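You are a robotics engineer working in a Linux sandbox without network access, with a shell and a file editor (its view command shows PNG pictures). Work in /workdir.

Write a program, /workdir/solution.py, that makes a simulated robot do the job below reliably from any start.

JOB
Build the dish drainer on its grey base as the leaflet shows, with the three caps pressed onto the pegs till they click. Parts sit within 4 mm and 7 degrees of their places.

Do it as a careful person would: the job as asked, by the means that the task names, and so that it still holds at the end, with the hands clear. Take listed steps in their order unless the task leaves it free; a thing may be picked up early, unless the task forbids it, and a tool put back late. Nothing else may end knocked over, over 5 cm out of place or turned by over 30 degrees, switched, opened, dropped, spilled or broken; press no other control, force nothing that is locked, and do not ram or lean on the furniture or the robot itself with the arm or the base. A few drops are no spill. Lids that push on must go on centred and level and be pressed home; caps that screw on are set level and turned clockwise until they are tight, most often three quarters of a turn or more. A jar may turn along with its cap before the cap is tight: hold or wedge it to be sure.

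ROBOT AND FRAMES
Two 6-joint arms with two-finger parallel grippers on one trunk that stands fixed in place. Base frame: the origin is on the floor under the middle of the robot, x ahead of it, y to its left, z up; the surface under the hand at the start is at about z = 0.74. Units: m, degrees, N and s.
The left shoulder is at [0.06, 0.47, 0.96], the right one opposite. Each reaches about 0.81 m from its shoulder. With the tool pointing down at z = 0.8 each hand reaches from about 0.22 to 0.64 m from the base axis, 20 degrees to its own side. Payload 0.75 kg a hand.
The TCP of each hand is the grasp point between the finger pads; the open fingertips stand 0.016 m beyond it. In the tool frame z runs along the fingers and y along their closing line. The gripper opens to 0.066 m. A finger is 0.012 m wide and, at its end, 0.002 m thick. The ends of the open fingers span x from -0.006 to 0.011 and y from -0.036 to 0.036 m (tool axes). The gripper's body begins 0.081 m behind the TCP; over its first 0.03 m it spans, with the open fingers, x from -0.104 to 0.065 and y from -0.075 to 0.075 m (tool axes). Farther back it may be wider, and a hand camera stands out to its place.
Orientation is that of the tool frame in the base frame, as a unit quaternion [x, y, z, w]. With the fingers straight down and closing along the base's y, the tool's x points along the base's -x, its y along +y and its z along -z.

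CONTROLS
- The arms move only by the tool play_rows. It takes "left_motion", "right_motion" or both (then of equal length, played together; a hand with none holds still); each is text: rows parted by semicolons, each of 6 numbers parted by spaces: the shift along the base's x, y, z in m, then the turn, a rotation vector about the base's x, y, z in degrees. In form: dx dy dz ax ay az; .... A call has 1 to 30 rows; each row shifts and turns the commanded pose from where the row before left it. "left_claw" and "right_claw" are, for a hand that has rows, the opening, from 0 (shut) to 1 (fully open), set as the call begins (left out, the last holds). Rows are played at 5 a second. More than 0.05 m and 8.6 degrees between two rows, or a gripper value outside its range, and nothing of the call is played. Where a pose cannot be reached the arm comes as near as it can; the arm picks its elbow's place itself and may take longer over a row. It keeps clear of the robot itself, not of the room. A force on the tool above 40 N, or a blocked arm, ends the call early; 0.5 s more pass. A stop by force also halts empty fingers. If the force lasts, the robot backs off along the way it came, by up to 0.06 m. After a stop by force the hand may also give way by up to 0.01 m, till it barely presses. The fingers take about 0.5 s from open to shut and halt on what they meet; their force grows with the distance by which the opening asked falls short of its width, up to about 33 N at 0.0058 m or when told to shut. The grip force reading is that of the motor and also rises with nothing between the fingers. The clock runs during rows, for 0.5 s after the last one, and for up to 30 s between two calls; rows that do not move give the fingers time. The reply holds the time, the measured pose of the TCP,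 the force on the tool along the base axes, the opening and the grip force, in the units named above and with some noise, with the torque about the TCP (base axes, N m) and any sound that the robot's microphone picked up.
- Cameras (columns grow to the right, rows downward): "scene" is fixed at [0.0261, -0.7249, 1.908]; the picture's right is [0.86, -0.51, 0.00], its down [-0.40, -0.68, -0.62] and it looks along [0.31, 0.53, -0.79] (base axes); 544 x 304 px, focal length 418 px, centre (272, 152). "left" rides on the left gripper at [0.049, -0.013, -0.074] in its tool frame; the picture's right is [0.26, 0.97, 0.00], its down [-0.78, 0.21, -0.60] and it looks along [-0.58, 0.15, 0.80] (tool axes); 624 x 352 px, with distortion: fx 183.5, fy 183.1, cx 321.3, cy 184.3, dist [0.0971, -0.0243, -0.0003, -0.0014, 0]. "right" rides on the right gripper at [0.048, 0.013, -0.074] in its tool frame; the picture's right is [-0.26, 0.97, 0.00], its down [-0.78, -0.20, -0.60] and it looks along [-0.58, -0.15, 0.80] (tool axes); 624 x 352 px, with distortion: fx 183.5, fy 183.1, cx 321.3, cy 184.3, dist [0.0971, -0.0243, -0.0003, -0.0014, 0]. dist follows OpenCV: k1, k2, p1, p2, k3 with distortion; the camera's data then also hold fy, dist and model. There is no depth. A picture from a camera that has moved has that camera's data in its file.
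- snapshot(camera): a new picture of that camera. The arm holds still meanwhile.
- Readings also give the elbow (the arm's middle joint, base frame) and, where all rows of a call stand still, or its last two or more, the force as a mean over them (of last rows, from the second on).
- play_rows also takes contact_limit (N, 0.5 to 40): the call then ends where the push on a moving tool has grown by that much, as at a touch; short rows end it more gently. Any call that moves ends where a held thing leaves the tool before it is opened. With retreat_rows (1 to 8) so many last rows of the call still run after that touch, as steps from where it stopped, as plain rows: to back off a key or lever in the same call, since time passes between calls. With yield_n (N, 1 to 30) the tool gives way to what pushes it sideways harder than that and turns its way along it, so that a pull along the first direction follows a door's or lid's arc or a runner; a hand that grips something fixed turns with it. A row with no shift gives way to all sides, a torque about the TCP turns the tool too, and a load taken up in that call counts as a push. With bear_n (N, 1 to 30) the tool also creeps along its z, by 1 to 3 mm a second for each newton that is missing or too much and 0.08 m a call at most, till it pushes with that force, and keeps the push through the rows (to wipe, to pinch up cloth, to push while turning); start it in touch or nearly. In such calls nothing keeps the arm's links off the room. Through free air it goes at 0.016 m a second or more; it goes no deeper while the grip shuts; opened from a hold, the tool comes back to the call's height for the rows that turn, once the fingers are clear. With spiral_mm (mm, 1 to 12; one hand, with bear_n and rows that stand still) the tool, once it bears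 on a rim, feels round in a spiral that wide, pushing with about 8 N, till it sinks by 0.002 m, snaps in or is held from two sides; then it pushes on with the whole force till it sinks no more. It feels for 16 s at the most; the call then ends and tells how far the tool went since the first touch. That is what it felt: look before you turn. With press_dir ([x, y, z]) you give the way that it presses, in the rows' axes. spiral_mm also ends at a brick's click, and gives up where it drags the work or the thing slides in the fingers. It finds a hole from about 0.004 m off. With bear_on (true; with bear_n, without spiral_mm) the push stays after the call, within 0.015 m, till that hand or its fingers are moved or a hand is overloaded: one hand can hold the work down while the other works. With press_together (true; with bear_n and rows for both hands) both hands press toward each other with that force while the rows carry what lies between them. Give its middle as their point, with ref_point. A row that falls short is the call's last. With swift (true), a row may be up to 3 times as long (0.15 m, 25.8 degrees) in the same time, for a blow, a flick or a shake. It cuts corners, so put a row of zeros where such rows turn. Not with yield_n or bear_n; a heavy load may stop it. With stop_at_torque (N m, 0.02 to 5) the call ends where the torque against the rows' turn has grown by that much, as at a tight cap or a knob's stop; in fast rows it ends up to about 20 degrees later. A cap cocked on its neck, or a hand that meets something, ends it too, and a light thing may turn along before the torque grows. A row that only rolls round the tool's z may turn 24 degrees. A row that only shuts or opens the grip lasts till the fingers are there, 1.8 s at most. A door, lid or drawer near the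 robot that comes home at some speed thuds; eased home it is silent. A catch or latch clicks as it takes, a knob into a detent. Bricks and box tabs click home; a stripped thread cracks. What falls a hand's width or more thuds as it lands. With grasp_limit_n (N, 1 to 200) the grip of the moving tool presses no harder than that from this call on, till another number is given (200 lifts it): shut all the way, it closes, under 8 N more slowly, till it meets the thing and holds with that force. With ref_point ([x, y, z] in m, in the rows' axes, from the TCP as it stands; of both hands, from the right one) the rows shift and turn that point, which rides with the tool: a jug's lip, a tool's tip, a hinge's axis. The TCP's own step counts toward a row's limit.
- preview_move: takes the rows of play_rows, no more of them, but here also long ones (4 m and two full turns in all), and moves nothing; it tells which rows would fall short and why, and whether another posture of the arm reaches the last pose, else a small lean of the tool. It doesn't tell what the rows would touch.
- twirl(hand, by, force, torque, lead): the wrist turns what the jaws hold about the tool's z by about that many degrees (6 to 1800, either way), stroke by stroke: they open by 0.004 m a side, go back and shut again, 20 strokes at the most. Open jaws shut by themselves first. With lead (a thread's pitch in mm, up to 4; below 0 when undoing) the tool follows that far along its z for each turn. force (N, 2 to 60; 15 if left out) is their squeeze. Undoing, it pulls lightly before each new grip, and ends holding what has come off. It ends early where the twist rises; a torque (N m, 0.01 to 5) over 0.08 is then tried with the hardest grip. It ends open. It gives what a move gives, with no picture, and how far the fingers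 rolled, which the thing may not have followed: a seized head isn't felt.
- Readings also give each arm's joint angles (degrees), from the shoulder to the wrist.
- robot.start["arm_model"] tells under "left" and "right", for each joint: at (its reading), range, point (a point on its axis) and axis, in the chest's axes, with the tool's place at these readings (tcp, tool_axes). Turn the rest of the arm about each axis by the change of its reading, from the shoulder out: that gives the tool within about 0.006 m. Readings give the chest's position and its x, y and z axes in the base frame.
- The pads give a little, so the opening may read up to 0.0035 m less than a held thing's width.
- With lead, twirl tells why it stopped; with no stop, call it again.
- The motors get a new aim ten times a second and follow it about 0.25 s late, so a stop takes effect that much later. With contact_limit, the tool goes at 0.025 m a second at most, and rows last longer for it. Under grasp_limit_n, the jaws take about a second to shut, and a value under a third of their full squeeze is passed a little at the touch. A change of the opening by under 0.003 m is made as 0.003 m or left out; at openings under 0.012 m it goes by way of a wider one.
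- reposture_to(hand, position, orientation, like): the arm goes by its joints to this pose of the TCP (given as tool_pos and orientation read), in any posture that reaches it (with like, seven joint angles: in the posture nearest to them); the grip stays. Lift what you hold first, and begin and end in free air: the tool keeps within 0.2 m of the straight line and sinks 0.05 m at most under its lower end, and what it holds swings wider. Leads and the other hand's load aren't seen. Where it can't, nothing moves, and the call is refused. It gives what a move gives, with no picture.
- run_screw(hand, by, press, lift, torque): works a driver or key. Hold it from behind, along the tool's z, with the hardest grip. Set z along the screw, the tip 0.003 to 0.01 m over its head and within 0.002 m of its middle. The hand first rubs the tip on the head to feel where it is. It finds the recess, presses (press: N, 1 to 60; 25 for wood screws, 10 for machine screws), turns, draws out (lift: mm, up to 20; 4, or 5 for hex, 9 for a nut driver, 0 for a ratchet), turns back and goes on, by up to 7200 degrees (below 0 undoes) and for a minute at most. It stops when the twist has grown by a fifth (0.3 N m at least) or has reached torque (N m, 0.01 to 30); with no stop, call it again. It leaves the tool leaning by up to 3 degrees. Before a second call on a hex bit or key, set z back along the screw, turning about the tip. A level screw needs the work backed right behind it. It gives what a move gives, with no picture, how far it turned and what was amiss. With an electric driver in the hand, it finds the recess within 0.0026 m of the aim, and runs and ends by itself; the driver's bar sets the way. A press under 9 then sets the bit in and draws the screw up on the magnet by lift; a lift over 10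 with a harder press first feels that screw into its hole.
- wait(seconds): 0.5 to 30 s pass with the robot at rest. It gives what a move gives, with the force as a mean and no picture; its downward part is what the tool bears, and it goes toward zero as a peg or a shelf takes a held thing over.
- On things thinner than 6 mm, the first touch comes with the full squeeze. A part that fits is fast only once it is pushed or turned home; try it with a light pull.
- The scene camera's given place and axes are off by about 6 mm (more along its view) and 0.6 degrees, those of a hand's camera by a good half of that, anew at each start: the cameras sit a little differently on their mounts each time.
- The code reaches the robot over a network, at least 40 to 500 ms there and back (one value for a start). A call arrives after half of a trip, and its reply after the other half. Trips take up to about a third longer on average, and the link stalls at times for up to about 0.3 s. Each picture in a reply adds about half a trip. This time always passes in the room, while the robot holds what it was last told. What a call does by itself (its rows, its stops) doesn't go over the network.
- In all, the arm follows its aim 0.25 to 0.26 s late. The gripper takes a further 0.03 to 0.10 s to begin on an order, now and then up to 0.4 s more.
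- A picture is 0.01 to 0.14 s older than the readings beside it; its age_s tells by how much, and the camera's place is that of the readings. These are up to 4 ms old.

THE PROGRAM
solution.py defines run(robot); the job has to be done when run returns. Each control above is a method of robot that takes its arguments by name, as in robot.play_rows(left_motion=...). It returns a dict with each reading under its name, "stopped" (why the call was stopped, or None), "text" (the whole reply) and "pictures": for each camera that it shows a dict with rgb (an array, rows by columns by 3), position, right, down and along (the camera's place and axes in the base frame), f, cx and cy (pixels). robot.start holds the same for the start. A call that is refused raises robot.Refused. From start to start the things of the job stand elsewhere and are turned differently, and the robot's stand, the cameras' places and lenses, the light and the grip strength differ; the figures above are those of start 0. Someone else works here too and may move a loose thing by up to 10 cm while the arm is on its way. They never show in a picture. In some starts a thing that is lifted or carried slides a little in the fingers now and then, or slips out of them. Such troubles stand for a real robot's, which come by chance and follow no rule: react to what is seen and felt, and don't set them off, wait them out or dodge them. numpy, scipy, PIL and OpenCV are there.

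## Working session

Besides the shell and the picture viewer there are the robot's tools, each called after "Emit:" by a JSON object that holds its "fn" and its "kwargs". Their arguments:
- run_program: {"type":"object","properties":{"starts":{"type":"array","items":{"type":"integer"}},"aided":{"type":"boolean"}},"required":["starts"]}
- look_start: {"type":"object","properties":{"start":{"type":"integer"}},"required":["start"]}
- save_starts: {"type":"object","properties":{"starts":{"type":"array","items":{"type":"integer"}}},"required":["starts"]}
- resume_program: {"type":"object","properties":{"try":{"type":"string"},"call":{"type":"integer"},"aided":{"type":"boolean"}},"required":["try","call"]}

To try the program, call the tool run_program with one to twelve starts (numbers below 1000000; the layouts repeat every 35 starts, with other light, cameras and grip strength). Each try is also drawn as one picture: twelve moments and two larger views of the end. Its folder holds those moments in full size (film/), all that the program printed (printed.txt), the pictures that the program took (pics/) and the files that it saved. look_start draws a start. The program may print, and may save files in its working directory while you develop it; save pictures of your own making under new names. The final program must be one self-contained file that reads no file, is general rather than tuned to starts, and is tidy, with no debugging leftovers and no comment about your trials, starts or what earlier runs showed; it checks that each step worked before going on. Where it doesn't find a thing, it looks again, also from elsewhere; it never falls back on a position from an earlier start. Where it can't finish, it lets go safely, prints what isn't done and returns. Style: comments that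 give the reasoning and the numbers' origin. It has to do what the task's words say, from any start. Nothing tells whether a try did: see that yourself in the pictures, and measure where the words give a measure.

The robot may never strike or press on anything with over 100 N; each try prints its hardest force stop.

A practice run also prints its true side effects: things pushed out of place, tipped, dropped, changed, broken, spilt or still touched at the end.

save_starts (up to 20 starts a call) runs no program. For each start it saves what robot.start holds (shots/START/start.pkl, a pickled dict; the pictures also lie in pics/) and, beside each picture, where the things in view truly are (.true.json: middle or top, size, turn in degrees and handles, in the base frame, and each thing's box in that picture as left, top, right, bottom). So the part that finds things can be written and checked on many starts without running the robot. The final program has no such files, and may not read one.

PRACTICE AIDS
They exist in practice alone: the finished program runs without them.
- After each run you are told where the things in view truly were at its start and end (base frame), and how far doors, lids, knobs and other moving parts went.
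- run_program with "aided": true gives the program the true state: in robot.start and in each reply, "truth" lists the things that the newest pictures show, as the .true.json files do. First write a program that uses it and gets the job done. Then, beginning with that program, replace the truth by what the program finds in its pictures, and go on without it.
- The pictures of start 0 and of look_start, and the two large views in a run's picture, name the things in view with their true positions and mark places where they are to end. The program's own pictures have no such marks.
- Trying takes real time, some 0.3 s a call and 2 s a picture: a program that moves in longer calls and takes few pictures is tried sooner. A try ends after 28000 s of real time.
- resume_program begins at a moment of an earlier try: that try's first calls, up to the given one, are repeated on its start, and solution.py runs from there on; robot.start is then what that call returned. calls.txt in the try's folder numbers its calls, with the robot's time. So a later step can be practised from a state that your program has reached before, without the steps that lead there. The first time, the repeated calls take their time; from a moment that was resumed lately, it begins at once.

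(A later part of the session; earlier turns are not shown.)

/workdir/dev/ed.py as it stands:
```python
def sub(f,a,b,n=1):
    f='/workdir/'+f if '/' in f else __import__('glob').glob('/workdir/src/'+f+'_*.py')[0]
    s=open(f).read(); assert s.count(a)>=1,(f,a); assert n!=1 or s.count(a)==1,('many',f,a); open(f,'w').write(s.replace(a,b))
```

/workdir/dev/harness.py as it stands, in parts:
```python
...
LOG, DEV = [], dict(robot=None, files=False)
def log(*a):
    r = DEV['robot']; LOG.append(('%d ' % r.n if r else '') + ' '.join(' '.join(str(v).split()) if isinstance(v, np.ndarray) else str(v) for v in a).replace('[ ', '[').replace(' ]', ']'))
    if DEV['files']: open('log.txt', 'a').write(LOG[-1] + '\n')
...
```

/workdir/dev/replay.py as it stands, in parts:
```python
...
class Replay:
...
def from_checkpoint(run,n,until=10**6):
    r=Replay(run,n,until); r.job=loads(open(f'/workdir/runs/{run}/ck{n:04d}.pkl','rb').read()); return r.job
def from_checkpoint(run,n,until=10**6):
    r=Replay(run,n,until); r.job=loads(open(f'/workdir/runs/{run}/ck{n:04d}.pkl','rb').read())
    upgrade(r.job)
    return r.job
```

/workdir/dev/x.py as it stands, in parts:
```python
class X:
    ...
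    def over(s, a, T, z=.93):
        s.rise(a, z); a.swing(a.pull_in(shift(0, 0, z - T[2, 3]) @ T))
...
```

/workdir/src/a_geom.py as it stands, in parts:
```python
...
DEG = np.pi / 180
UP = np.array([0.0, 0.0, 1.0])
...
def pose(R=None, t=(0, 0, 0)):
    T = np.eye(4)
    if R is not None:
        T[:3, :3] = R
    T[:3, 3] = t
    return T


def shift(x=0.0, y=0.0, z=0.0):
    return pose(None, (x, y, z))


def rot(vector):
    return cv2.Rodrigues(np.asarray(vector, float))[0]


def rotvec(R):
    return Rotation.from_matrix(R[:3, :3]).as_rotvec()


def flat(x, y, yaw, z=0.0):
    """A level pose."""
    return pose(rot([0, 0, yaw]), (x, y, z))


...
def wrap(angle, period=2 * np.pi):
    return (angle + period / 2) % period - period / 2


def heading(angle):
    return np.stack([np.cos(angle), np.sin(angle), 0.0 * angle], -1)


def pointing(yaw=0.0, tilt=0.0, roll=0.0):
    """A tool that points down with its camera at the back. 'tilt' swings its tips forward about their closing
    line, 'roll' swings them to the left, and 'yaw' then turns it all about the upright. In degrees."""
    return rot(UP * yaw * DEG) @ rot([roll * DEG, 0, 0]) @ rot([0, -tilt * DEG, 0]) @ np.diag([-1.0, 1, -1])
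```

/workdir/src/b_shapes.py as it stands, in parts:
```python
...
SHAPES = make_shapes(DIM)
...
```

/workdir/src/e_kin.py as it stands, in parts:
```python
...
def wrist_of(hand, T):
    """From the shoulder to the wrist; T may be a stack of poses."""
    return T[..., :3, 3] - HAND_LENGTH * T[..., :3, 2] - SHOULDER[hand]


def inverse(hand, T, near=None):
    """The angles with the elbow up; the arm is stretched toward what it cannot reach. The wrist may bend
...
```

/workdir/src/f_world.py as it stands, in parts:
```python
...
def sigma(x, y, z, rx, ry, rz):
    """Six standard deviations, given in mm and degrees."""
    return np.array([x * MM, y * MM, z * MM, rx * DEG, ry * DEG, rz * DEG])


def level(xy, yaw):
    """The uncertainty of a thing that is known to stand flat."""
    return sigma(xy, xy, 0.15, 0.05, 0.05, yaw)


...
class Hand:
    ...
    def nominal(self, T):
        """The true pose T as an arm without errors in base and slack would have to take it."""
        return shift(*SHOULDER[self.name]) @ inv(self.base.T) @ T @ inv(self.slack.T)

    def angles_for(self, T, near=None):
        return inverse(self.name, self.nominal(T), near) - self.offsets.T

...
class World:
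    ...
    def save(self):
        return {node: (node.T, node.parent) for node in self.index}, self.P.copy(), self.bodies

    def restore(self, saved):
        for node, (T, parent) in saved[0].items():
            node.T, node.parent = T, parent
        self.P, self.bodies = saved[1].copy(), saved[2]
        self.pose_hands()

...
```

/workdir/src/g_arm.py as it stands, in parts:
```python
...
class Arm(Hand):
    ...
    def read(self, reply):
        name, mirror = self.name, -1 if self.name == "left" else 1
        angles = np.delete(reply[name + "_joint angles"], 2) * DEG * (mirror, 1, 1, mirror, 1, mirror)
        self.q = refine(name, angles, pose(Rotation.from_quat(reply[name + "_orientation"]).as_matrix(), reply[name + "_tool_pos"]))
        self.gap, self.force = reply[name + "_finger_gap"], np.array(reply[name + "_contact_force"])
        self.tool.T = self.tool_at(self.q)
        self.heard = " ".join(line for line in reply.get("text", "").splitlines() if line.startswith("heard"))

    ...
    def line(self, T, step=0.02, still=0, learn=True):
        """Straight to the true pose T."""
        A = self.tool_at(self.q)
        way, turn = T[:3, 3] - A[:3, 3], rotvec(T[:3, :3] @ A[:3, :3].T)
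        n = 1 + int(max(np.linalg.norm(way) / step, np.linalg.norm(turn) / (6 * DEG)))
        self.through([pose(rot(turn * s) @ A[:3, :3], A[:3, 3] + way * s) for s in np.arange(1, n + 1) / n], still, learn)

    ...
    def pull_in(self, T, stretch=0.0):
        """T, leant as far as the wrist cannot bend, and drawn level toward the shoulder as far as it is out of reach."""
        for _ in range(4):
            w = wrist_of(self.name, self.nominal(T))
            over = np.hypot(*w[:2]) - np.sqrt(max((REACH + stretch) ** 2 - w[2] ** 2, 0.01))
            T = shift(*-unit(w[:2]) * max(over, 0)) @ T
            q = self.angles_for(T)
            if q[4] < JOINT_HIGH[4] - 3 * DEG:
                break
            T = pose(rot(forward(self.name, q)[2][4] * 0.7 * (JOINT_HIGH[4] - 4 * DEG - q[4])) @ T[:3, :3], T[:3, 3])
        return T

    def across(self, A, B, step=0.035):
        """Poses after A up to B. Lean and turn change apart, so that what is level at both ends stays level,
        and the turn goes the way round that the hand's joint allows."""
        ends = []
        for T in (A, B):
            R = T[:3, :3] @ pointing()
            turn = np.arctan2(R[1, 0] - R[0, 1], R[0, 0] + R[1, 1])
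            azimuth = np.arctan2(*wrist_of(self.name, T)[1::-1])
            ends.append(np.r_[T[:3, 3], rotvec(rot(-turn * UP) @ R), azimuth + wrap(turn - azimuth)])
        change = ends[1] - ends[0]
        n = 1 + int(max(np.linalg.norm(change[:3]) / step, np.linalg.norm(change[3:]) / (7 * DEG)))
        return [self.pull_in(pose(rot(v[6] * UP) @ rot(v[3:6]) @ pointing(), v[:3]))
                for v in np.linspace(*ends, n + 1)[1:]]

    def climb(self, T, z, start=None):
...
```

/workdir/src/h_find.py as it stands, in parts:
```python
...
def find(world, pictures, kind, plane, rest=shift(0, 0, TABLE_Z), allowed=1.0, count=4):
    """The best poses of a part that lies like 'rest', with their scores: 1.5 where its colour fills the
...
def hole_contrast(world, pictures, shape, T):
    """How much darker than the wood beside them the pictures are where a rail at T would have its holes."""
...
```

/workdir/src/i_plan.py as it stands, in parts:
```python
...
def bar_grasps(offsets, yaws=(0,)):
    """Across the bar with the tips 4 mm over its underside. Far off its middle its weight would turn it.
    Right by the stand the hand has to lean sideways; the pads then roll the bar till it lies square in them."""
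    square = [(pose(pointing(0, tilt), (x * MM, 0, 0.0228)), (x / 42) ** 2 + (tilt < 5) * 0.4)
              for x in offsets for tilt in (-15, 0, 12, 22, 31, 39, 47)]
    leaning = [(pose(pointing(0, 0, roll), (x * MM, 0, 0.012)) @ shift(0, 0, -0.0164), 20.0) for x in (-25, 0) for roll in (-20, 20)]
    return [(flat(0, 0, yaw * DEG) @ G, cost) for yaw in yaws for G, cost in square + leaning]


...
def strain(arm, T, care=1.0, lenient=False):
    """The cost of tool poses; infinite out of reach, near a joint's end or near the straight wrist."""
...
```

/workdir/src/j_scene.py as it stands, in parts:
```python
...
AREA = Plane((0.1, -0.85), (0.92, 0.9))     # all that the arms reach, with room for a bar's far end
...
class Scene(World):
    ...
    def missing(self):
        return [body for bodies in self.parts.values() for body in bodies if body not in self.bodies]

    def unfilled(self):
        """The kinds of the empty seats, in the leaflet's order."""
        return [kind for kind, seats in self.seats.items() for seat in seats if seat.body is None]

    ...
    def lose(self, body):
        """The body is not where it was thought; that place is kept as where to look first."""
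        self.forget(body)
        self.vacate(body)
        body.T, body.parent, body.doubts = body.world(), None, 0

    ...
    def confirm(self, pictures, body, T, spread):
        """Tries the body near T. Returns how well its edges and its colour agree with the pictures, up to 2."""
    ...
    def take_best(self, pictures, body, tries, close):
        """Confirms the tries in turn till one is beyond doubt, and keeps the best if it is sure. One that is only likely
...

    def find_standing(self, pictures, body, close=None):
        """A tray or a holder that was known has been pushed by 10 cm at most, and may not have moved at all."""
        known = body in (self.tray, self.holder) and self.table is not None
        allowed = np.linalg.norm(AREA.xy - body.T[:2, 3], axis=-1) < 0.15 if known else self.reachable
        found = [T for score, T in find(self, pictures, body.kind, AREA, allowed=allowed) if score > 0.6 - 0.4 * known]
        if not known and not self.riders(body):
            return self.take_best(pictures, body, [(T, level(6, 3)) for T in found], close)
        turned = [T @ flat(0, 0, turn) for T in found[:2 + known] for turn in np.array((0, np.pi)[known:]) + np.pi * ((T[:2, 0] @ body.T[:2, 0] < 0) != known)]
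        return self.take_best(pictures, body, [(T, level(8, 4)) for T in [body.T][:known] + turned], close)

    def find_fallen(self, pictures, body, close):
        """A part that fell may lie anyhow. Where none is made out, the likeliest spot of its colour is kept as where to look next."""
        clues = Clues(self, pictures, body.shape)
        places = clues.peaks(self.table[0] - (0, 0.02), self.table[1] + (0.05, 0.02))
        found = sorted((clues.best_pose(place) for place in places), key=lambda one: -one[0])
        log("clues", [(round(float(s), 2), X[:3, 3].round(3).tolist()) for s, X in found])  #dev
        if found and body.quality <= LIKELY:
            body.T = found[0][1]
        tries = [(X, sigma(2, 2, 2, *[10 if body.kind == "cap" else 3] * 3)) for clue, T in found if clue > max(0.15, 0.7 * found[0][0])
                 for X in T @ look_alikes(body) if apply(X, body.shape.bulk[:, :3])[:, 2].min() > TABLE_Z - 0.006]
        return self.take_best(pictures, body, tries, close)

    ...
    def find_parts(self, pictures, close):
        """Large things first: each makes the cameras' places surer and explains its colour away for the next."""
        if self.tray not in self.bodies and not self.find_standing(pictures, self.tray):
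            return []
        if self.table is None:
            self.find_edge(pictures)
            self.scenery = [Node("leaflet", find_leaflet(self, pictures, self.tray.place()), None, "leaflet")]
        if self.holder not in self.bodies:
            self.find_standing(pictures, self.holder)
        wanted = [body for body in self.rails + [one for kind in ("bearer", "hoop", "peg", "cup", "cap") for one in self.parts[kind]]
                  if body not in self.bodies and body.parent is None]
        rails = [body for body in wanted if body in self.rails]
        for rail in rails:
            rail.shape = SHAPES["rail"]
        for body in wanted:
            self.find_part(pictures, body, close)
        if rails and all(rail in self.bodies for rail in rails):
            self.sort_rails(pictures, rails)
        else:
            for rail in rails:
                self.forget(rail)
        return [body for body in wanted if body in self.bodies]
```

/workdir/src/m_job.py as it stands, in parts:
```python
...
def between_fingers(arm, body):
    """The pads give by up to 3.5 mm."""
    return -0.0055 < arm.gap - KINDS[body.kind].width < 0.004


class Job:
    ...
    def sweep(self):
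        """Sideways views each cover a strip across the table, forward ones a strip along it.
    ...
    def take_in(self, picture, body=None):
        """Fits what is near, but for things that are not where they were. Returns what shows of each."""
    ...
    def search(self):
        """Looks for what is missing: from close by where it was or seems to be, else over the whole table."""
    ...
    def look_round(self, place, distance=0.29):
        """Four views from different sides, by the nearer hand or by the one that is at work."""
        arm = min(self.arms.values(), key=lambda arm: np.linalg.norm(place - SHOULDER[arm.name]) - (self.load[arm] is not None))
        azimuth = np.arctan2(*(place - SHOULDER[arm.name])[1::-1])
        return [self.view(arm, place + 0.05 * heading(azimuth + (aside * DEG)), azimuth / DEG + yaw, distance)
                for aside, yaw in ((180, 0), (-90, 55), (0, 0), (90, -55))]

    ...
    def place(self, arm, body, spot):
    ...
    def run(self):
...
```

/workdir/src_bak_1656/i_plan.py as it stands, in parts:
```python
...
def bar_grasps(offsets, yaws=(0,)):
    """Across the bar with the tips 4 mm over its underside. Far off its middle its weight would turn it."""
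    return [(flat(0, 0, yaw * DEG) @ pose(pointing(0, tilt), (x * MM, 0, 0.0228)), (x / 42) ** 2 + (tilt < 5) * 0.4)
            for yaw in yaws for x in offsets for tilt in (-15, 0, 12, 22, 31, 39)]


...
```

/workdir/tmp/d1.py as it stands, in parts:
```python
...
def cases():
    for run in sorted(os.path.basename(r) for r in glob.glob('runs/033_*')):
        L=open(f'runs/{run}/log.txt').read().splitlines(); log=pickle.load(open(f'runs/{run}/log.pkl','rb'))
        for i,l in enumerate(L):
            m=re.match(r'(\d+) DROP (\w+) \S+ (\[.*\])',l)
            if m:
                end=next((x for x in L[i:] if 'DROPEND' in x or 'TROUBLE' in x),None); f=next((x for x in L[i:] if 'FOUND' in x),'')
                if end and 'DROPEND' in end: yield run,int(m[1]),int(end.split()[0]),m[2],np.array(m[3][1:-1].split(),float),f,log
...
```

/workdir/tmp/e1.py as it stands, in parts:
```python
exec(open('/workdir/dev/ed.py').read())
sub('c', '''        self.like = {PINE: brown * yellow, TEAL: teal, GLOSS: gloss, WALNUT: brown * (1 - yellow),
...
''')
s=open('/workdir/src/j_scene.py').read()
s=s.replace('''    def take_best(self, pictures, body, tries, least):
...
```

```bash
cd /workdir; cat > tmp/ed1.py <<'EOF'
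exec(open('/workdir/dev/ed.py').read())
s=open('/workdir/src/j_scene.py').read()
a=s.index("    def find_standing("); b=s.index("    def find_fallen(")
s=s[:a]+'''    def find_standing(self, pictures, body, close=None):
        found = [T for score, T in find(self, pictures, body.kind, AREA, allowed=self.reachable) if score > 0.6]
        if body is self.holder:
            tries = [(T @ flat(0, 0, turn), level(8, 4)) for T in found[:2] for turn in (0, np.pi)]
        else:
            tries = [(T, level(6, 3)) for T in found]
        return self.take_best(pictures, body, tries, close)

    def find_pushed(self, pictures, body):
        """The tray or the holder has not moved at all, or by 10 cm at most and with less than a quarter turn."""
        near = np.linalg.norm(AREA.xy - body.T[:2, 3], axis=-1) < 0.15
        found = [T @ flat(0, 0, np.pi * (T[:2, 0] @ body.T[:2, 0] < 0))
                 for _, T in find(self, pictures, body.kind, AREA, allowed=near)]
        return self.take_best(pictures, body, [(T, level(8, 4)) for T in [body.T] + found], None)

'''+s[b:]
open('/workdir/src/j_scene.py','w').write(s)
sub('j', """        if self.tray not in self.bodies and not self.find_standing(pictures, self.tray):
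            return []
""", """        find_large = self.find_standing if self.table is None else self.find_pushed
        if self.tray not in self.bodies and not find_large(pictures, self.tray):
            return []
""")
sub('j', "            self.find_standing(pictures, self.holder)\n", "            find_large(pictures, self.holder)\n")
# --- wrist
sub('i', "for x in offsets for tilt in (-15, 0, 12, 22, 31, 39, 47)]", "for x in offsets for tilt in (-15, 0, 12, 22, 31, 39)]")
sub('i', "(x / 42) ** 2 + (tilt < 5) * 0.4)", "(x / 42) ** 2 + 0.4 * (tilt < 5) + 2 * (tilt > 35))")
sub('i', '''Far off its middle its weight would turn it.
''', '''Far off its middle its weight would turn it,
    and with much tilt the camera comes down on it.
''')
sub('g', """        \"\"\"Poses after A up to B. Lean and turn change apart, so that what is level at both ends stays level,
        and the turn goes the way round that the hand's joint allows.\"\"\"
""", """        \"\"\"Poses after A up to B. Lean and turn change apart, so that what is level at both ends stays level.
        The turn goes the way round that the hand's joint allows, and the wrist is kept from going straight.\"\"\"
""")
sub('g', """            azimuth = np.arctan2(*wrist_of(self.name, T)[1::-1])
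            ends.append(np.r_[T[:3, 3], rotvec(rot(-turn * UP) @ R), azimuth + wrap(turn - azimuth)])
""", """            q = self.angles_for(T)
            ends.append(np.r_[T[:3, 3], rotvec(rot(-turn * UP) @ R), q[0] - q[5] + wrap(turn - q[0] + q[5])])
""")
sub('g', """        return [self.pull_in(pose(rot(v[6] * UP) @ rot(v[3:6]) @ pointing(), v[:3]))
                for v in np.linspace(*ends, n + 1)[1:]]
""", """        least = min(0.25, self.droop(A), self.droop(B))
        return [self.pull_in(self.drooped(pose(rot(v[6] * UP) @ rot(v[3:6]) @ pointing(), v[:3]), least))
                for v in np.linspace(*ends, n + 1)[1:]]
""")
sub('g', """    def across(self""", """    def droop(self, T):
        \"\"\"How far the tool points below the forearm's line. At zero the wrist flips over.\"\"\"
        _, _, _, roll, bend, _ = inverse(self.name, self.nominal(T))
        return np.sin(bend) * np.cos(roll)

    def drooped(self, T, least):
        axis = heading(self.angles_for(T)[0] + np.pi / 2)
        for _ in range(5):
            T = pose(rot(0.6 * axis * max(least - self.droop(T), 0)) @ T[:3, :3], T[:3, 3])
        return T

    def across(self""")
EOF
python3 tmp/ed1.py; cat > tmp/w1.py <<'EOF'
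from sv import *
job=from_checkpoint('037_start93',642)
arm=job.arms['left']; rnd=np.random.default_rng(0)
# check q0-q5 vs turn
errs=[];bad=0;n=0;worst=[]
Ts=[]
while len(Ts)<300:
    T=pose(pointing(rnd.uniform(-180,180),rnd.uniform(-20,50),rnd.uniform(-30,30)),(rnd.uniform(.15,.7),rnd.uniform(-.2,.8),rnd.uniform(.78,.95)))
    if strain(arm,T)<30: Ts.append(T)
for T in Ts:
    R=T[:3,:3]@pointing(); turn=np.arctan2(R[1,0]-R[0,1],R[0,0]+R[1,1]); q=arm.angles_for(T); errs.append(wrap(turn-q[0]+q[5])/DEG)
print(np.percentile(errs,[0,5,50,95,100]))
for A,B in zip(Ts[:150],Ts[150:]):
    path=arm.across(A,B); qs=np.array(list(itertools.accumulate(path,lambda q,P:arm.angles_for(P,q),initial=arm.angles_for(A))))/DEG
    worst.append((np.abs(np.diff(qs,axis=0)).max(),qs[:,4].min(),np.abs(qs[:,3]).max(),np.abs(qs[:,5]).max(),qs[:,2].max(),np.abs(path[-1]-B).max()))
w=np.array(worst); print(np.percentile(w,[0,5,50,95,100],axis=0))
EOF
cd tmp; OMP_NUM_THREADS=1 python3 w1.py; cd ..; ls runs/037_start93/ck* | tail -8; ls runs/037_start88/ck* | head -20
```

```text
runs/037_start93/ck0452.pkl
runs/037_start93/ck0488.pkl
runs/037_start93/ck0541.pkl
runs/037_start93/ck0577.pkl
runs/037_start93/ck0651.pkl
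runs/037_start93/ck0680.pkl
runs/037_start93/ck0714.pkl
runs/037_start93/ck0748.pkl
runs/037_start88/ck0037.pkl
runs/037_start88/ck0089.pkl
runs/037_start88/ck0148.pkl
runs/037_start88/ck0180.pkl
runs/037_start88/ck0240.pkl
runs/037_start88/ck0276.pkl
runs/037_start88/ck0313.pkl
runs/037_start88/ck0324.pkl
runs/037_start88/ck0333.pkl
runs/037_start88/ck0343.pkl
runs/037_start88/ck0357.pkl
runs/037_start88/ck0359.pkl
runs/037_start88/ck0361.pkl
runs/037_start88/ck0363.pkl
runs/037_start88/ck0364.pkl
runs/037_start88/ck0365.pkl
runs/037_start88/ck0366.pkl
runs/037_start88/ck0367.pkl
runs/037_start88/ck0368.pkl
runs/037_start88/ck0369.pklTraceback (most recent call last):
  File "/workdir/tmp/w1.py", line 2, in <module>
    job=from_checkpoint('037_start93',642)
  File "/workdir/dev/replay.py", line 37, in from_checkpoint
    r=Replay(run,n,until); r.job=loads(open(f'/workdir/runs/{run}/ck{n:04d}.pkl','rb').read())
                                       ~~~~^^^^^^^^^^^^^^^^^^^^^^^^^^^^^^^^^^^^^^^^^^^
FileNotFoundError: [Errno 2] No such file or directory: '/workdir/runs/037_start93/ck0642.pkl'
```

```bash
cd /workdir/tmp; sed -i 's/037_start93.,642/037_start93'"'"',577/' w1.py; OMP_NUM_THREADS=1 python3 w1.py; cat > w2.py <<'EOF'
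from sv import *
job=from_checkpoint('037_start93',577)
try: job.run()
except Replay.End: pass
for l in LOG:
    if any(k in l for k in ('SEARCH','confirm','ODD tray','TROUBLE','PICK','PLACE','GIVE')): print(l[:200])
EOF
OMP_NUM_THREADS=1 timeout 500 python3 w2.py | head -30
```

```text
[-56.538 -31.543  -0.606  22.996  57.789]
[[  2.775   8.768   2.578  24.226  58.093   0.   ]
 [  5.234  13.155  10.873  51.479  82.148   0.   ]
 [ 10.134  37.823  31.999 120.365 127.876   0.   ]
 [ 35.826  71.111  63.296 151.958 155.584   0.   ]
 [123.796  87.855  73.198 157.031 175.101   0.001]]Traceback (most recent call last):
  File "/workdir/tmp/w2.py", line 3, in <module>
    try: job.run()
         ~~~~~~~^^
  File "/workdir/src/m_job.py", line 582, in run
    self.persist()
    ~~~~~~~~~~~~^^
  File "/workdir/src/m_job.py", line 557, in persist
    return self.work()
           ~~~~~~~~~^^
  File "/workdir/src/m_job.py", line 548, in work
    self.build()
    ~~~~~~~~~~^^
  File "/workdir/src/m_job.py", line 502, in build
    self.carry(body, legs)
    ~~~~~~~~~~^^^^^^^^^^^^
  File "/workdir/src/m_job.py", line 451, in carry
    self.pick(arm, body, G)
    ~~~~~~~~~^^^^^^^^^^^^^^
  File "/workdir/src/m_job.py", line 260, in pick
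    self.approach(arm, body, G)
    ~~~~~~~~~~~~~^^^^^^^^^^^^^^
  File "/workdir/src/m_job.py", line 250, in approach
    self.see(arm, body, *body.chain()[1:])
    ~~~~~~~~^^^^^^^^^^^^^^^^^^^^^^^^^^^^^^
  File "/workdir/src/m_job.py", line 178, in see
    scene, picture = self.scene, arm.look()
                                 ~~~~~~~~^^
  File "/workdir/src/g_arm.py", line 164, in look
    picture = self.world.take(self, self.robot.snapshot(camera=self.name)["pictures"][self.name])
                                    ~~~~~~~~~~~~~~~~~~~~~~~~~~~~~~~~~~~~~~~~~~~~~~~~~^^^^^^^^^^^
KeyError: 'right'
```

```bash
cd /workdir/tmp; cat >> w1.py <<'EOF'
for i in np.argsort(-w[:,0])[:9]:
    A,B=Ts[i],Ts[150+i]; path=arm.across(A,B); qs=np.array(list(itertools.accumulate(path,lambda q,P:arm.angles_for(P,q),initial=arm.angles_for(A))))/DEG
    k=np.abs(np.diff(qs,axis=0)).max(1).argmax()
    print(A[:3,3].round(2),B[:3,3].round(2),qs[k].round(),qs[k+1].round(), np.hypot(*wrist_of('left',path[k])[:2]).round(3))
EOF
OMP_NUM_THREADS=1 python3 w1.py | tail -9; cat > w2.py <<'EOF'
from sv import *
job=from_checkpoint('037_start93',680)
r=DEV['robot']; r.log=[l for l in pickle.load(open('runs/037_start93/log.pkl','rb')) if 680<l[0]<=714]
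scene=job.scene
pictures=job.sweep()
for p in pictures: job.take_in(p)
t=time.time(); print(scene.find_parts(pictures,[]), time.time()-t)
for l in LOG:
    if any(k in l for k in ('SEARCH','confirm','ODD tray','TROUBLE','PICK','PLACE','GIVE')): print(l[:200])
print([b.kind for b in scene.missing()], scene.unfilled())
EOF
OMP_NUM_THREADS=1 timeout 500 python3 w2.py | head -30
```

```text
[0.2  0.29 0.94] [0.18 0.61 0.81] [-77. -68. 173.  33.  62. -78.] [ 18. -79. 175. -30.  56.  46.] 0.022
[0.41 0.63 0.87] [0.19 0.75 0.89] [ 33.  -4. 140.   2.  14.  15.] [ 46.  -6. 142. -40.  18.  68.] 0.242
[0.38 0.42 0.95] [0.19 0.78 0.8 ] [ -2. -26. 152. -23.   9.  22.] [ -5. -27. 153.  17.   9. -24.] 0.168
[0.39 0.46 0.78] [0.32 0.25 0.83] [-14.   8. 142. -14.  13.  27.] [-22.   7. 142.  19.  14. -17.] 0.26
[0.36 0.51 0.9 ] [0.44 0.5  0.86] [  4.  -3. 140.  15.  14. -52.] [  9.  -2. 139. -19.  13. -10.] 0.261
[0.63 0.67 0.86] [0.32 0.23 0.92] [-21.  -8. 138.  -6.  15. -22.] [-29. -10. 141.  23.  12. -62.] 0.239
[0.25 0.1  0.88] [0.44 0.16 0.81] [-60.  11. 124.  25.  15. -43.] [-54.  12. 123.  -4.  13.  -5.] 0.338
[ 0.47 -0.01  0.87] [0.4  0.35 0.83] [-51.  34.  89.  20.  14. -26.] [-47.  32.  93. -10.  13.  10.] 0.463
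[0.61 0.18 0.84] [0.53 0.49 0.88] [-22.  29.  99.  13.  16. -75.] [-17.  27. 101. -16.  18. -40.] 0.435
[] 2.4902100563049316
714 confirm tray [0.497 0.134 0.74]: 502 0.86 colour 0.95
[] ['peg', 'peg', 'cap', 'cap', 'cap', 'cup']
```

```bash
cd /workdir; ls runs/037_start97/ck* | xargs -n1 basename | tr '\n' ' '; awk '$1>=205 && $1<=240' runs/037_start97/log.txt | grep -v "   see" | cut -c1-170 | head -30; sed -n '/^def rail/,/^def hoop/p' src/b_shapes.py | head -70
```

```text
ck0037.pkl ck0089.pkl ck0135.pkl ck0166.pkl ck0195.pkl ck0213.pkl ck0224.pkl ck0235.pkl ck0245.pkl ck0257.pkl ck0267.pkl ck0269.pkl ck0279.pkl ck0290.pkl ck0300.pkl ck0309.pkl ck0310.pkl ck0317.pkl ck0327.pkl ck0341.pkl ck0351.pkl ck0358.pkl ck0368.pkl ck0370.pkl ck0380.pkl ck0392.pkl ck0402.pkl ck0409.pkl ck0419.pkl ck0426.pkl ck0427.pkl ck0472.pkl ck0476.pkl ck0486.pkl ck0488.pkl ck0498.pkl ck0500.pkl ck0510.pkl 209   shut 0.0218 [0.6 0.6 -0. 0. -0.3 -0.5]
211 PLACE left hoop rail [0.373 0.11 0.757] reach 0.478 lean 0 q456 0 54 39
213   !! stopped in row 1 (left hand): the held thing left the tool; the commanded pose is now the measured one
213 TROUBLE stopped in row 1 (left hand): the held thing left the tool; the commanded pose is now the measured one
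213 CK trouble t 340.2
215 SEARCH close ('hoop rail', array([0.431, 0.4  , 0.799]))
224 CK search t None
224 confirm hoop rail [0.43  0.439 0.74]: 73 0.44 colour 0.99
224 holes [[[-0.03, -0.03]]]
224   found hoop rail [0.43 0.439 0.74] False up 1.00
224 CK hoop rail t None
224 route hoop rail 2.1
224 PICK left hoop rail [0.43 0.439 0.74] reach 0.423 lean 15 q456 -1 58 -2
226    WIDE [42.17 0.52] [3.9 1.6 0. 0. 0. 0.5]
234   shut 0.0274 [0.7 0.5 -0.3 -0.2 0. 0.1]
235 TROUBLE the hoop rail is not between the fingers
235 CK trouble t 372.4
236 SEARCH close ('hoop rail', array([0.426, 0.436, 0.74]))
```

```bash
cd /workdir; sed -n '1,30p;150,230p' src/b_shapes.py
```

```text
# ----------------------------------------------------------------------------
# The parts. Each has its origin in the middle of its underside, z up and x
# along its length. The sizes were measured in close pictures of the parts.
# ----------------------------------------------------------------------------
TABLE, PINE, WALNUT, GREY, TEAL, GLOSS, STEEL, PAPER, HOLE, RIDGE, WIRE = range(11)

DIM = dict(TRAY_L=325, TRAY_W=227.2, TRAY_H=19.8, TRAY_WALL=3, TRAY_FLOOR=6,
           POCKET_X=120, POCKET_W=25.1, POCKET_Y=102.7, POCKET_Y0=83, POCKET_H=14,
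           BEARER_L=200, BEARER_W=20, BEARER_H=26, BN_X=76, BN_W=23.4, BN_D=8,
           RAIL_L=300, RAIL_W=22, RAIL_H=28, RN_X=120, RN_W=20.8, RN_D=7,
           HOOP_PITCH=48, HOOP_HOLE=3.1, PEG_X0=-96, PEG_PITCH=60, PEG_HOLE=7.3, PIN_X=108, PIN_R=3.7, PIN_H=15,
           HOLDER_L=219.3, HOLDER_W=164.5, HOLDER_H=23.7, HOLDER_HOOP_Y=28, HOLDER_PEG_Y=-65, HOLDER_PITCH=44, HOLDER_PEG_PITCH=66,
           HOOP_SPAN=76, HOOP_H=91.5, WIRE_R=3.0, BEND_R=18, SLEEVE_R=6.4, SLEEVE_L=31,
           PEG_R=7, PEG_H=109.5, TIP_R=4.5, TIP_H=12, CAP_R=8.9, CAP_H=17.6, CAP_TOP=6.3, CAP_SIDE=14.5, CUP_R=27, CUP_H=88.3, LIP_R=27.5, LIP_Z=86.8)


class Shape:
    """Solids that hide what lies behind them, and the edges that show in a picture."""

    def __init__(self):
        self.boxes, self.rods, self.balls, self.edges = [], [], [], []

    def line(self, a, b, kind=-1, spacing=2.5 * MM):
        a, b = np.array(a, float), np.array(b, float)
        n = max(2, int(np.linalg.norm(b - a) / spacing))
        s = (np.arange(n)[:, None] + 0.5) / n
        self.edges.append((a + s * (b - a), np.tile(unit(b - a), (n, 1)), kind, np.linalg.norm(b - a) / n))

    return np.where((disc > 0) & (enter <= leave) & (enter > 0), enter, np.inf)


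def make_shapes(D):
    d = type("D", (), {k: v * MM for k, v in D.items()})
    S = {name: Shape() for name in ("tray", "bearer", "rail", "hoop rail", "peg rail", "holder", "hoop", "peg", "cap", "cup", "leaflet")}
    s = S["tray"]
    x, y = d.TRAY_L / 2, d.TRAY_W / 2
    s.boxes.append(((-x, -y, 0), (x, y, d.TRAY_FLOOR), GREY))
    for k in (-1, 1):
        xs, ys = sorted((k * x, k * (x - d.TRAY_WALL))), sorted((k * y, k * (y - d.TRAY_WALL)))
        s.boxes += [((xs[0], -y, 0), (xs[1], y, d.TRAY_H), GREY), ((-x, ys[0], 0), (x, ys[1], d.TRAY_H), GREY)]
        for z in (0.002, d.TRAY_H):     # its foot and its corners are rounded
            s.line((k * x, -y + 0.015, z), (k * x, y - 0.015, z))
            s.line((-x + 0.015, k * y, z), (x - 0.015, k * y, z))
        for m in (-1, 1):
            x0, x1 = k * d.POCKET_X - d.POCKET_W / 2, k * d.POCKET_X + d.POCKET_W / 2
            s.line((x0, m * d.POCKET_Y, d.POCKET_H), (x1, m * d.POCKET_Y, d.POCKET_H), RIDGE)
            for xx in (x0, x1):
                s.line((xx, m * d.POCKET_Y0, d.POCKET_H), (xx, m * d.POCKET_Y, d.POCKET_H), RIDGE)
    S["bearer"].bar(d.BEARER_L, d.BEARER_W, d.BEARER_H, PINE, (-d.BN_X, 0, d.BN_X), d.BN_W, (d.BEARER_H - d.BN_D, d.BEARER_H))
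    for name in ("rail", "hoop rail", "peg rail"):
        S[name].bar(d.RAIL_L, d.RAIL_W, d.RAIL_H, PINE, (-d.RN_X, d.RN_X), d.RN_W, (0, d.RN_D))
    for i in range(-2, 3):
        S["hoop rail"].ring((i * d.HOOP_PITCH, 0, d.RAIL_H), d.HOOP_HOLE, HOLE)
    for i in range(3):
        S["peg rail"].ring((d.PEG_X0 + i * d.PEG_PITCH, 0, d.RAIL_H), d.PEG_HOLE, HOLE)
    S["peg rail"].rod((d.PIN_X, 0, d.RAIL_H), (d.PIN_X, 0, d.RAIL_H + d.PIN_H), d.PIN_R, STEEL, (False, True))
    S["holder"].bar(d.HOLDER_L, d.HOLDER_W, d.HOLDER_H, WALNUT)
    S["leaflet"].bar(0.1, 0.44, 0.3, PAPER)     # an A3 sheet with its stand behind it
    s = S["hoop"]
    s.rod((-d.SLEEVE_L / 2, 0, d.HOOP_H), (d.SLEEVE_L / 2, 0, d.HOOP_H), d.SLEEVE_R, TEAL)
    for k in (-1, 1):
        x = k * d.HOOP_SPAN / 2
        bend = [(x - k * d.BEND_R * (1 - np.cos(a)), 0, d.HOOP_H - d.BEND_R * (1 - np.sin(a))) for a in np.linspace(0, np.pi / 2, 4)]
        s.rod((x, 0, d.WIRE_R), bend[0], d.WIRE_R, STEEL, (False, False))
        s.balls.append((np.array([x, 0, d.WIRE_R]), d.WIRE_R))
        for a, b in zip(bend, bend[1:] + [(k * d.SLEEVE_L / 2, 0, d.HOOP_H)]):
            s.rod(a, b, d.WIRE_R, STEEL, (False, False))
    S["peg"].rod((0, 0, 0), (0, 0, d.PEG_H - d.TIP_H), d.PEG_R, PINE)
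    S["peg"].rod((0, 0, d.PEG_H - d.TIP_H), (0, 0, d.PEG_H), d.TIP_R, PINE, (False, True))
    S["cap"].rod((0, 0, 0), (0, 0, d.CAP_SIDE), d.CAP_R, TEAL)
    S["cap"].rod((0, 0, d.CAP_SIDE), (0, 0, d.CAP_H), d.CAP_TOP, TEAL, (False, True))
    S["cup"].rod((0, 0, 0), (0, 0, d.LIP_Z), d.CUP_R, GLOSS, (True, False))
    S["cup"].rod((0, 0, d.LIP_Z), (0, 0, d.CUP_H), d.LIP_R, GLOSS)
    return {name: shape.done() for name, shape in S.items()}


SHAPES = make_shapes(DIM)
WIRE_R = DIM['WIRE_R'] * MM


class Hull:
    """A convex solid whose corners are given in mm."""

    def __init__(self, corners):
        self.corners = np.array(list(corners), float) * MM
        self.planes = np.unique(ConvexHull(self.corners).equations.round(6), axis=0)


# The finger on the tool's +y side at an opening of zero: the blade, and the bulge and root behind it.
# Triangulated from how its edges move in the hand's picture as the gripper opens.
FINGER = [[(8.3, 0, 16.4), (-1.5, 0, 16.4), (8.3, 2, 16.4), (-1.5, 2, 16.4), (19, 5, -37), (19, 25, -37),
           (-27.5, 7, -58), (-27.5, 29, -58), (17, 7, -58), (17, 29, -58)],
          [(x, y, z) for y in (6, 27) for x, z in ((19, -37), (24, -42), (26, -48), (25, -54), (21, -59), (16, -85),
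                                                   (-27.5, -85), (-27.5, -58))]]
# The three straight edges near its tip that show against the background, with the finger on their left.
FINGER_EDGES = np.array([[(8.26, 0.09, 16.39), (-1.45, -0.04, 16.22)], [(15.64, 17.55, -20), (8.26, 2.04, 16.39)],
                         [(-1.45, -0.04, 16.22), (-16.09, 3.99, -25)]]) * MM
# The box that the task gives round the gripper's body. The body itself is a cross, as the other hand's camera
# shows: the fingers' rail, the small camera on its stalk, the large housing opposite, and the trunk up to the wrist.
PALM_BOX = np.array(list(itertools.product((-104, 65), (-75, 75), (-81, -111)))) * MM
PALM = [Hull(itertools.product((-18, 15), (-75, 75), (-71, -103))),
        Hull((x, y, z) for y in (-27, 27) for x, z in ((57, -68), (67, -80), (54, -99), (15, -112), (15, -88))),
        Hull(itertools.product((-104, -28), (-30, 30), (-90, -145))),
        Hull([*itertools.product((-30, 26), (-35, 35), (-85,)), *itertools.product((-35, 35), (-35, 35), (-230,))])]


@functools.lru_cache(None)
def fingers(gap_mm):
    return [Hull((x, side * (y + gap_mm / 2), z) for x, y, z in corners) for side in (1, -1) for corners in FINGER]
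```

```bash
cd /workdir/tmp; cat > w3.py <<'EOF'
from sv import *
def lying(shape,k):
    H=shape.boxes and max(b[1][2] for b in shape.boxes); W=2*shape.high[1]
    return shift(0,0,(W if k%2 else H)/2)@pose(rot([k*np.pi/2,0,0]))@shift(0,0,-H/2)
def test(run,n):
    job=from_checkpoint(run,n); scene=job.scene
    for arm,body in job.load.items():
        if body is not None and not between_fingers(arm,body): scene.lose(body); job.load[arm]=None
    lost=[b for b in scene.missing() if b.parent is None]
    if len(lost)!=1 or not lost[0].shape.boxes or lost[0].kind in('tray','holder'): return
    body=lost[0]
    try: pictures=job.look_round(body.place())
    except Exception as e: print(run,n,'x',repr(e)); return
    for p in pictures: job.take_in(p)
    if 'rail' in body.kind: body.shape=SHAPES['rail']
    found=[T for s,T in find(scene,pictures,body.kind,AREA,allowed=scene.reachable) if s>0.6]
    for T in found[:1]:
        before=scene.save(); out=[]
        for k in (0,1,-1,2):
            X=T@lying(body.shape,k)
            q=scene.confirm(pictures,body,X,sigma(6,6,.15,.05,.05,3)[[0,2,1,3,5,4]] if k%2 else level(6,3))
            hc=max(hole_contrast(scene,pictures,SHAPES[body.kind],body.T@flat(0,0,e)) for e in (0,np.pi)) if 'rail' in body.kind else 0
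            out.append('%s h%.2f'%(LOG[-1].split(':')[1].replace('colour ','c'),hc)); scene.restore(before)
        print(run,n,body.kind,' |'.join(out))
import re
for run in sorted(os.listdir('runs')):
    if run[:3] in('032','033','036','037') and os.path.exists(f'runs/{run}/log.txt'):
        ns=[int(l.split()[0]) for l in open(f'runs/{run}/log.txt') if re.search('TROUBLE.*(left the tool|slipped|(rail|bearer) is not)',l)]
        for n in ns[:2]:
            try: test(run,n)
            except Exception as e: print(run,n,repr(e)[:80])
EOF
OMP_NUM_THREADS=1 timeout 550 python3 w3.py 2>&1 | cut -c1-190
```

```text
032_start35 220 bearer  64 0.70 c1.00 h0.00 | 67 0.18 c0.87 h0.00 | 27 0.43 c0.85 h0.00 | 43 0.61 c0.99 h0.00
032_start38 83 bearer  99 0.69 c1.00 h0.00 | 100 0.36 c0.94 h0.00 | 69 0.38 c0.96 h0.00 | 69 0.71 c1.00 h0.00
032_start38 130 bearer  101 0.64 c1.00 h0.00 | 90 0.26 c0.90 h0.00 | 80 0.26 c0.92 h0.00 | 72 0.65 c1.00 h0.00
032_start39 343 bearer  42 0.70 c0.99 h0.00 | 48 0.42 c0.94 h0.00 | 24 0.33 c0.82 h0.00 | 35 0.48 c0.99 h0.00
032_start40 127 bearer  125 0.44 c1.00 h0.00 | 119 0.54 c1.00 h0.00 | 84 0.38 c0.97 h0.00 | 66 0.68 c1.00 h0.00
032_start40 151 bearer  101 0.48 c0.99 h0.00 | 78 0.55 c1.00 h0.00 | 108 0.44 c0.95 h0.00 | 72 0.57 c1.00 h0.00
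032_start41 193 bearer  131 0.94 c1.00 h0.00 | 148 0.43 c0.85 h0.00 | 148 0.45 c0.93 h0.00 | 125 0.88 c1.00 h0.00
032_start41 1370 bearer  53 0.74 c1.00 h0.00 | 59 0.36 c0.94 h0.00 | 36 0.19 c0.89 h0.00 | 37 0.47 c1.00 h0.00
032_start44 1746 bearer  46 0.78 c1.00 h0.00 | 52 0.53 c0.92 h0.00 | 35 0.21 c0.88 h0.00 | 36 0.34 c0.98 h0.00
033_start48 104 bearer  50 0.88 c1.00 h0.00 | 49 0.59 c1.00 h0.00 | 26 0.57 c0.98 h0.00 | 38 0.66 c0.97 h0.00
033_start48 250 bearer  39 0.34 c0.96 h0.00 | 50 0.20 c0.90 h0.00 | 36 0.15 c0.90 h0.00 | 35 0.31 c0.89 h0.00
033_start52 140 bearer  118 0.95 c1.00 h0.00 | 132 0.29 c0.94 h0.00 | 117 0.26 c0.96 h0.00 | 93 0.72 c1.00 h0.00
033_start71 165 bearer  47 0.60 c0.99 h0.00 | 49 0.45 c0.97 h0.00 | 36 0.53 c0.95 h0.00 | 46 0.59 c1.00 h0.00
033_start71 177 bearer  46 0.62 c0.98 h0.00 | 48 0.38 c0.97 h0.00 | 35 0.47 c0.94 h0.00 | 44 0.48 c1.00 h0.00
036_start56 287 peg rail  90 0.27 c0.79 h-0.02 | 104 0.24 c0.85 h0.00 | 108 0.19 c0.78 h-0.02 | 100 0.21 c0.80 h-0.00
036_start56 312 peg rail  83 0.39 c0.82 h0.11 | 87 0.22 c0.79 h-0.01 | 103 0.20 c0.79 h-0.01 | 99 0.30 c0.82 h-0.04
036_start67 168 hoop rail  77 0.73 c0.98 h0.28 | 93 0.21 c0.91 h-0.02 | 83 0.40 c0.93 h-0.05 | 87 0.68 c0.97 h0.00
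036_start67 190 x Stopped('stopped in row 3 (left hand): the held thing left the tool; the commanded pose is now the measured one')
037_start88 333 peg rail  93 0.91 c0.97 h0.27 | 107 0.38 c0.93 h-0.02 | 112 0.32 c0.82 h-0.02 | 101 0.76 c0.97 h0.06
037_start97 213 hoop rail  73 0.44 c0.99 h-0.03 | 84 0.90 c1.00 h0.02 | 76 0.67 c0.98 h-0.01 | 68 0.47 c0.99 h-0.02
037_start97 235 hoop rail  68 0.36 c1.00 h-0.02 | 86 0.92 c1.00 h0.05 | 82 0.65 c0.97 h-0.01 | 85 0.43 c1.00 h-0.02
```

```bash
cd /workdir; grep -n "TROUBLE\|JUDGE\|GIVEUP" runs/032_start40/log.txt | cut -c1-150 | head -5; python3 - <<'EOF'
import pickle
for run,lo,hi in (('032_start40',118,140),('033_start48',245,262),('036_start56',280,300)):
    log=pickle.load(open(f'/workdir/runs/{run}/log.pkl','rb'))
    last=None
    for n,name,kw,r in log:
        if lo<=n<=hi and name=='snapshot':
            s=[(t['name'][:9],[round(v,3) for v in t['centre']],round(t['tilt'])) for t in r.get('truth',[]) if ('bearer' in t['name'] or 'rail' in t['name']) and (t['tilt']>2 or 'bearer' in t['name'])]
            if s!=last: print(run,n,s)
            last=s
EOF
```

```text
74:123 TROUBLE out of reach
81:127 TROUBLE the bearer is not where it was
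97:151 TROUBLE the bearer is not where it was
125:183 TROUBLE stopped in row 1 (right hand): the force on the tool passed its limit at 43 N (the readings are from after the stop); the commanded po
151:201 TROUBLE the bearer is not between the fingers
032_start40 122 [('notched b', [0.52, 0.305, 0.753], 0), ('notched b', [0.435, -0.008, 0.759], 1)]
032_start40 127 [('notched b', [0.52, 0.305, 0.753], 0), ('notched b', [0.439, 0.0, 0.756], 90)]
033_start48 246 [('notched b', [0.397, 0.072, 0.759], 0), ('notched b', [0.368, -0.166, 0.759], 0)]
033_start48 254 [('notched b', [0.397, 0.072, 0.759], 0), ('notched b', [0.368, -0.166, 0.759], 0), ('hoop rail', [0.341, -0.093, 0.944], 16)]
033_start48 256 [('notched b', [0.397, 0.072, 0.759], 0), ('notched b', [0.368, -0.166, 0.759], 0), ('hoop rail', [0.32, -0.103, 0.93], 23)]
033_start48 258 [('notched b', [0.397, 0.072, 0.759], 0), ('notched b', [0.368, -0.166, 0.759], 0), ('hoop rail', [0.364, -0.141, 0.932], 28)]
033_start48 260 [('notched b', [0.397, 0.072, 0.759], 0), ('notched b', [0.368, -0.166, 0.759], 0), ('hoop rail', [0.363, -0.099, 0.939], 25)]
033_start48 262 [('notched b', [0.397, 0.072, 0.759], 0), ('notched b', [0.368, -0.166, 0.759], 0)]
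036_start56 281 [('notched b', [0.394, 0.08, 0.759], 0), ('notched b', [0.394, -0.16, 0.759], 0)]
036_start56 296 [('notched b', [0.394, 0.08, 0.759], 0), ('notched b', [0.394, -0.16, 0.759], 0), ('peg rail', [0.515, -0.005, 0.783], 20)]
```

```bash
cd /workdir; sed -n '/^class Node/,/^class Angles/p' src/d_fit.py | head -32; grep -n "KINDS\[" src/[j-m]_*.py | cut -c1-150
```

```text
class Node:
    """A pose under a parent node (None: the base frame), with the shape of a part or none."""

    def __init__(self, name, T, parent=None, kind=None):
        self.name, self.T, self.parent, self.kind = name, T, parent, kind
        self.doubts, self.quality = 0, 0.0
        self.shape = SHAPES.get(kind)

    def world(self):
        return self.T if self.parent is None else self.parent.world() @ self.T

    def chain(self):
        return [self] + ([] if self.parent is None else self.parent.chain())

    def place(self):
        return self.world()[:3, 3]

    def moved(self, value, change):
        return value @ twist(change)


class Angles(Node):
src/j_scene.py:57:            self.seats[kind] = [Spot(KINDS[kind], T, self.tray, KINDS[kind].entry) for T in poses]
src/j_scene.py:61:        self.slots = {kind: [Spot(KINDS[kind], T, self.holder, 0.019) for T in poses] for kind, poses in HOLDER_SLOTS.items()}
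src/j_scene.py:111:        X, feet = body.world(), KINDS[body.kind].feet
src/k_moves.py:24:    kind, (low, high) = KINDS[body.kind], scene.table
src/k_moves.py:55:    return Site(scene.hands.values(), KINDS[body.kind], body.world() if spot is None else spot.goal(), obstacles,
src/k_moves.py:109:        kind = KINDS[name]
src/k_moves.py:158:    kind, later = KINDS[body.kind], obstacles_later(scene, body, way)
src/m_job.py:31:    return -0.0055 < arm.gap - KINDS[body.kind].width < 0.004
src/m_job.py:235:        obstacles, width = self.scene.obstacles(body), KINDS[body.kind].width
src/m_job.py:301:        scene, feet = self.scene, KINDS[body.kind].feet
```

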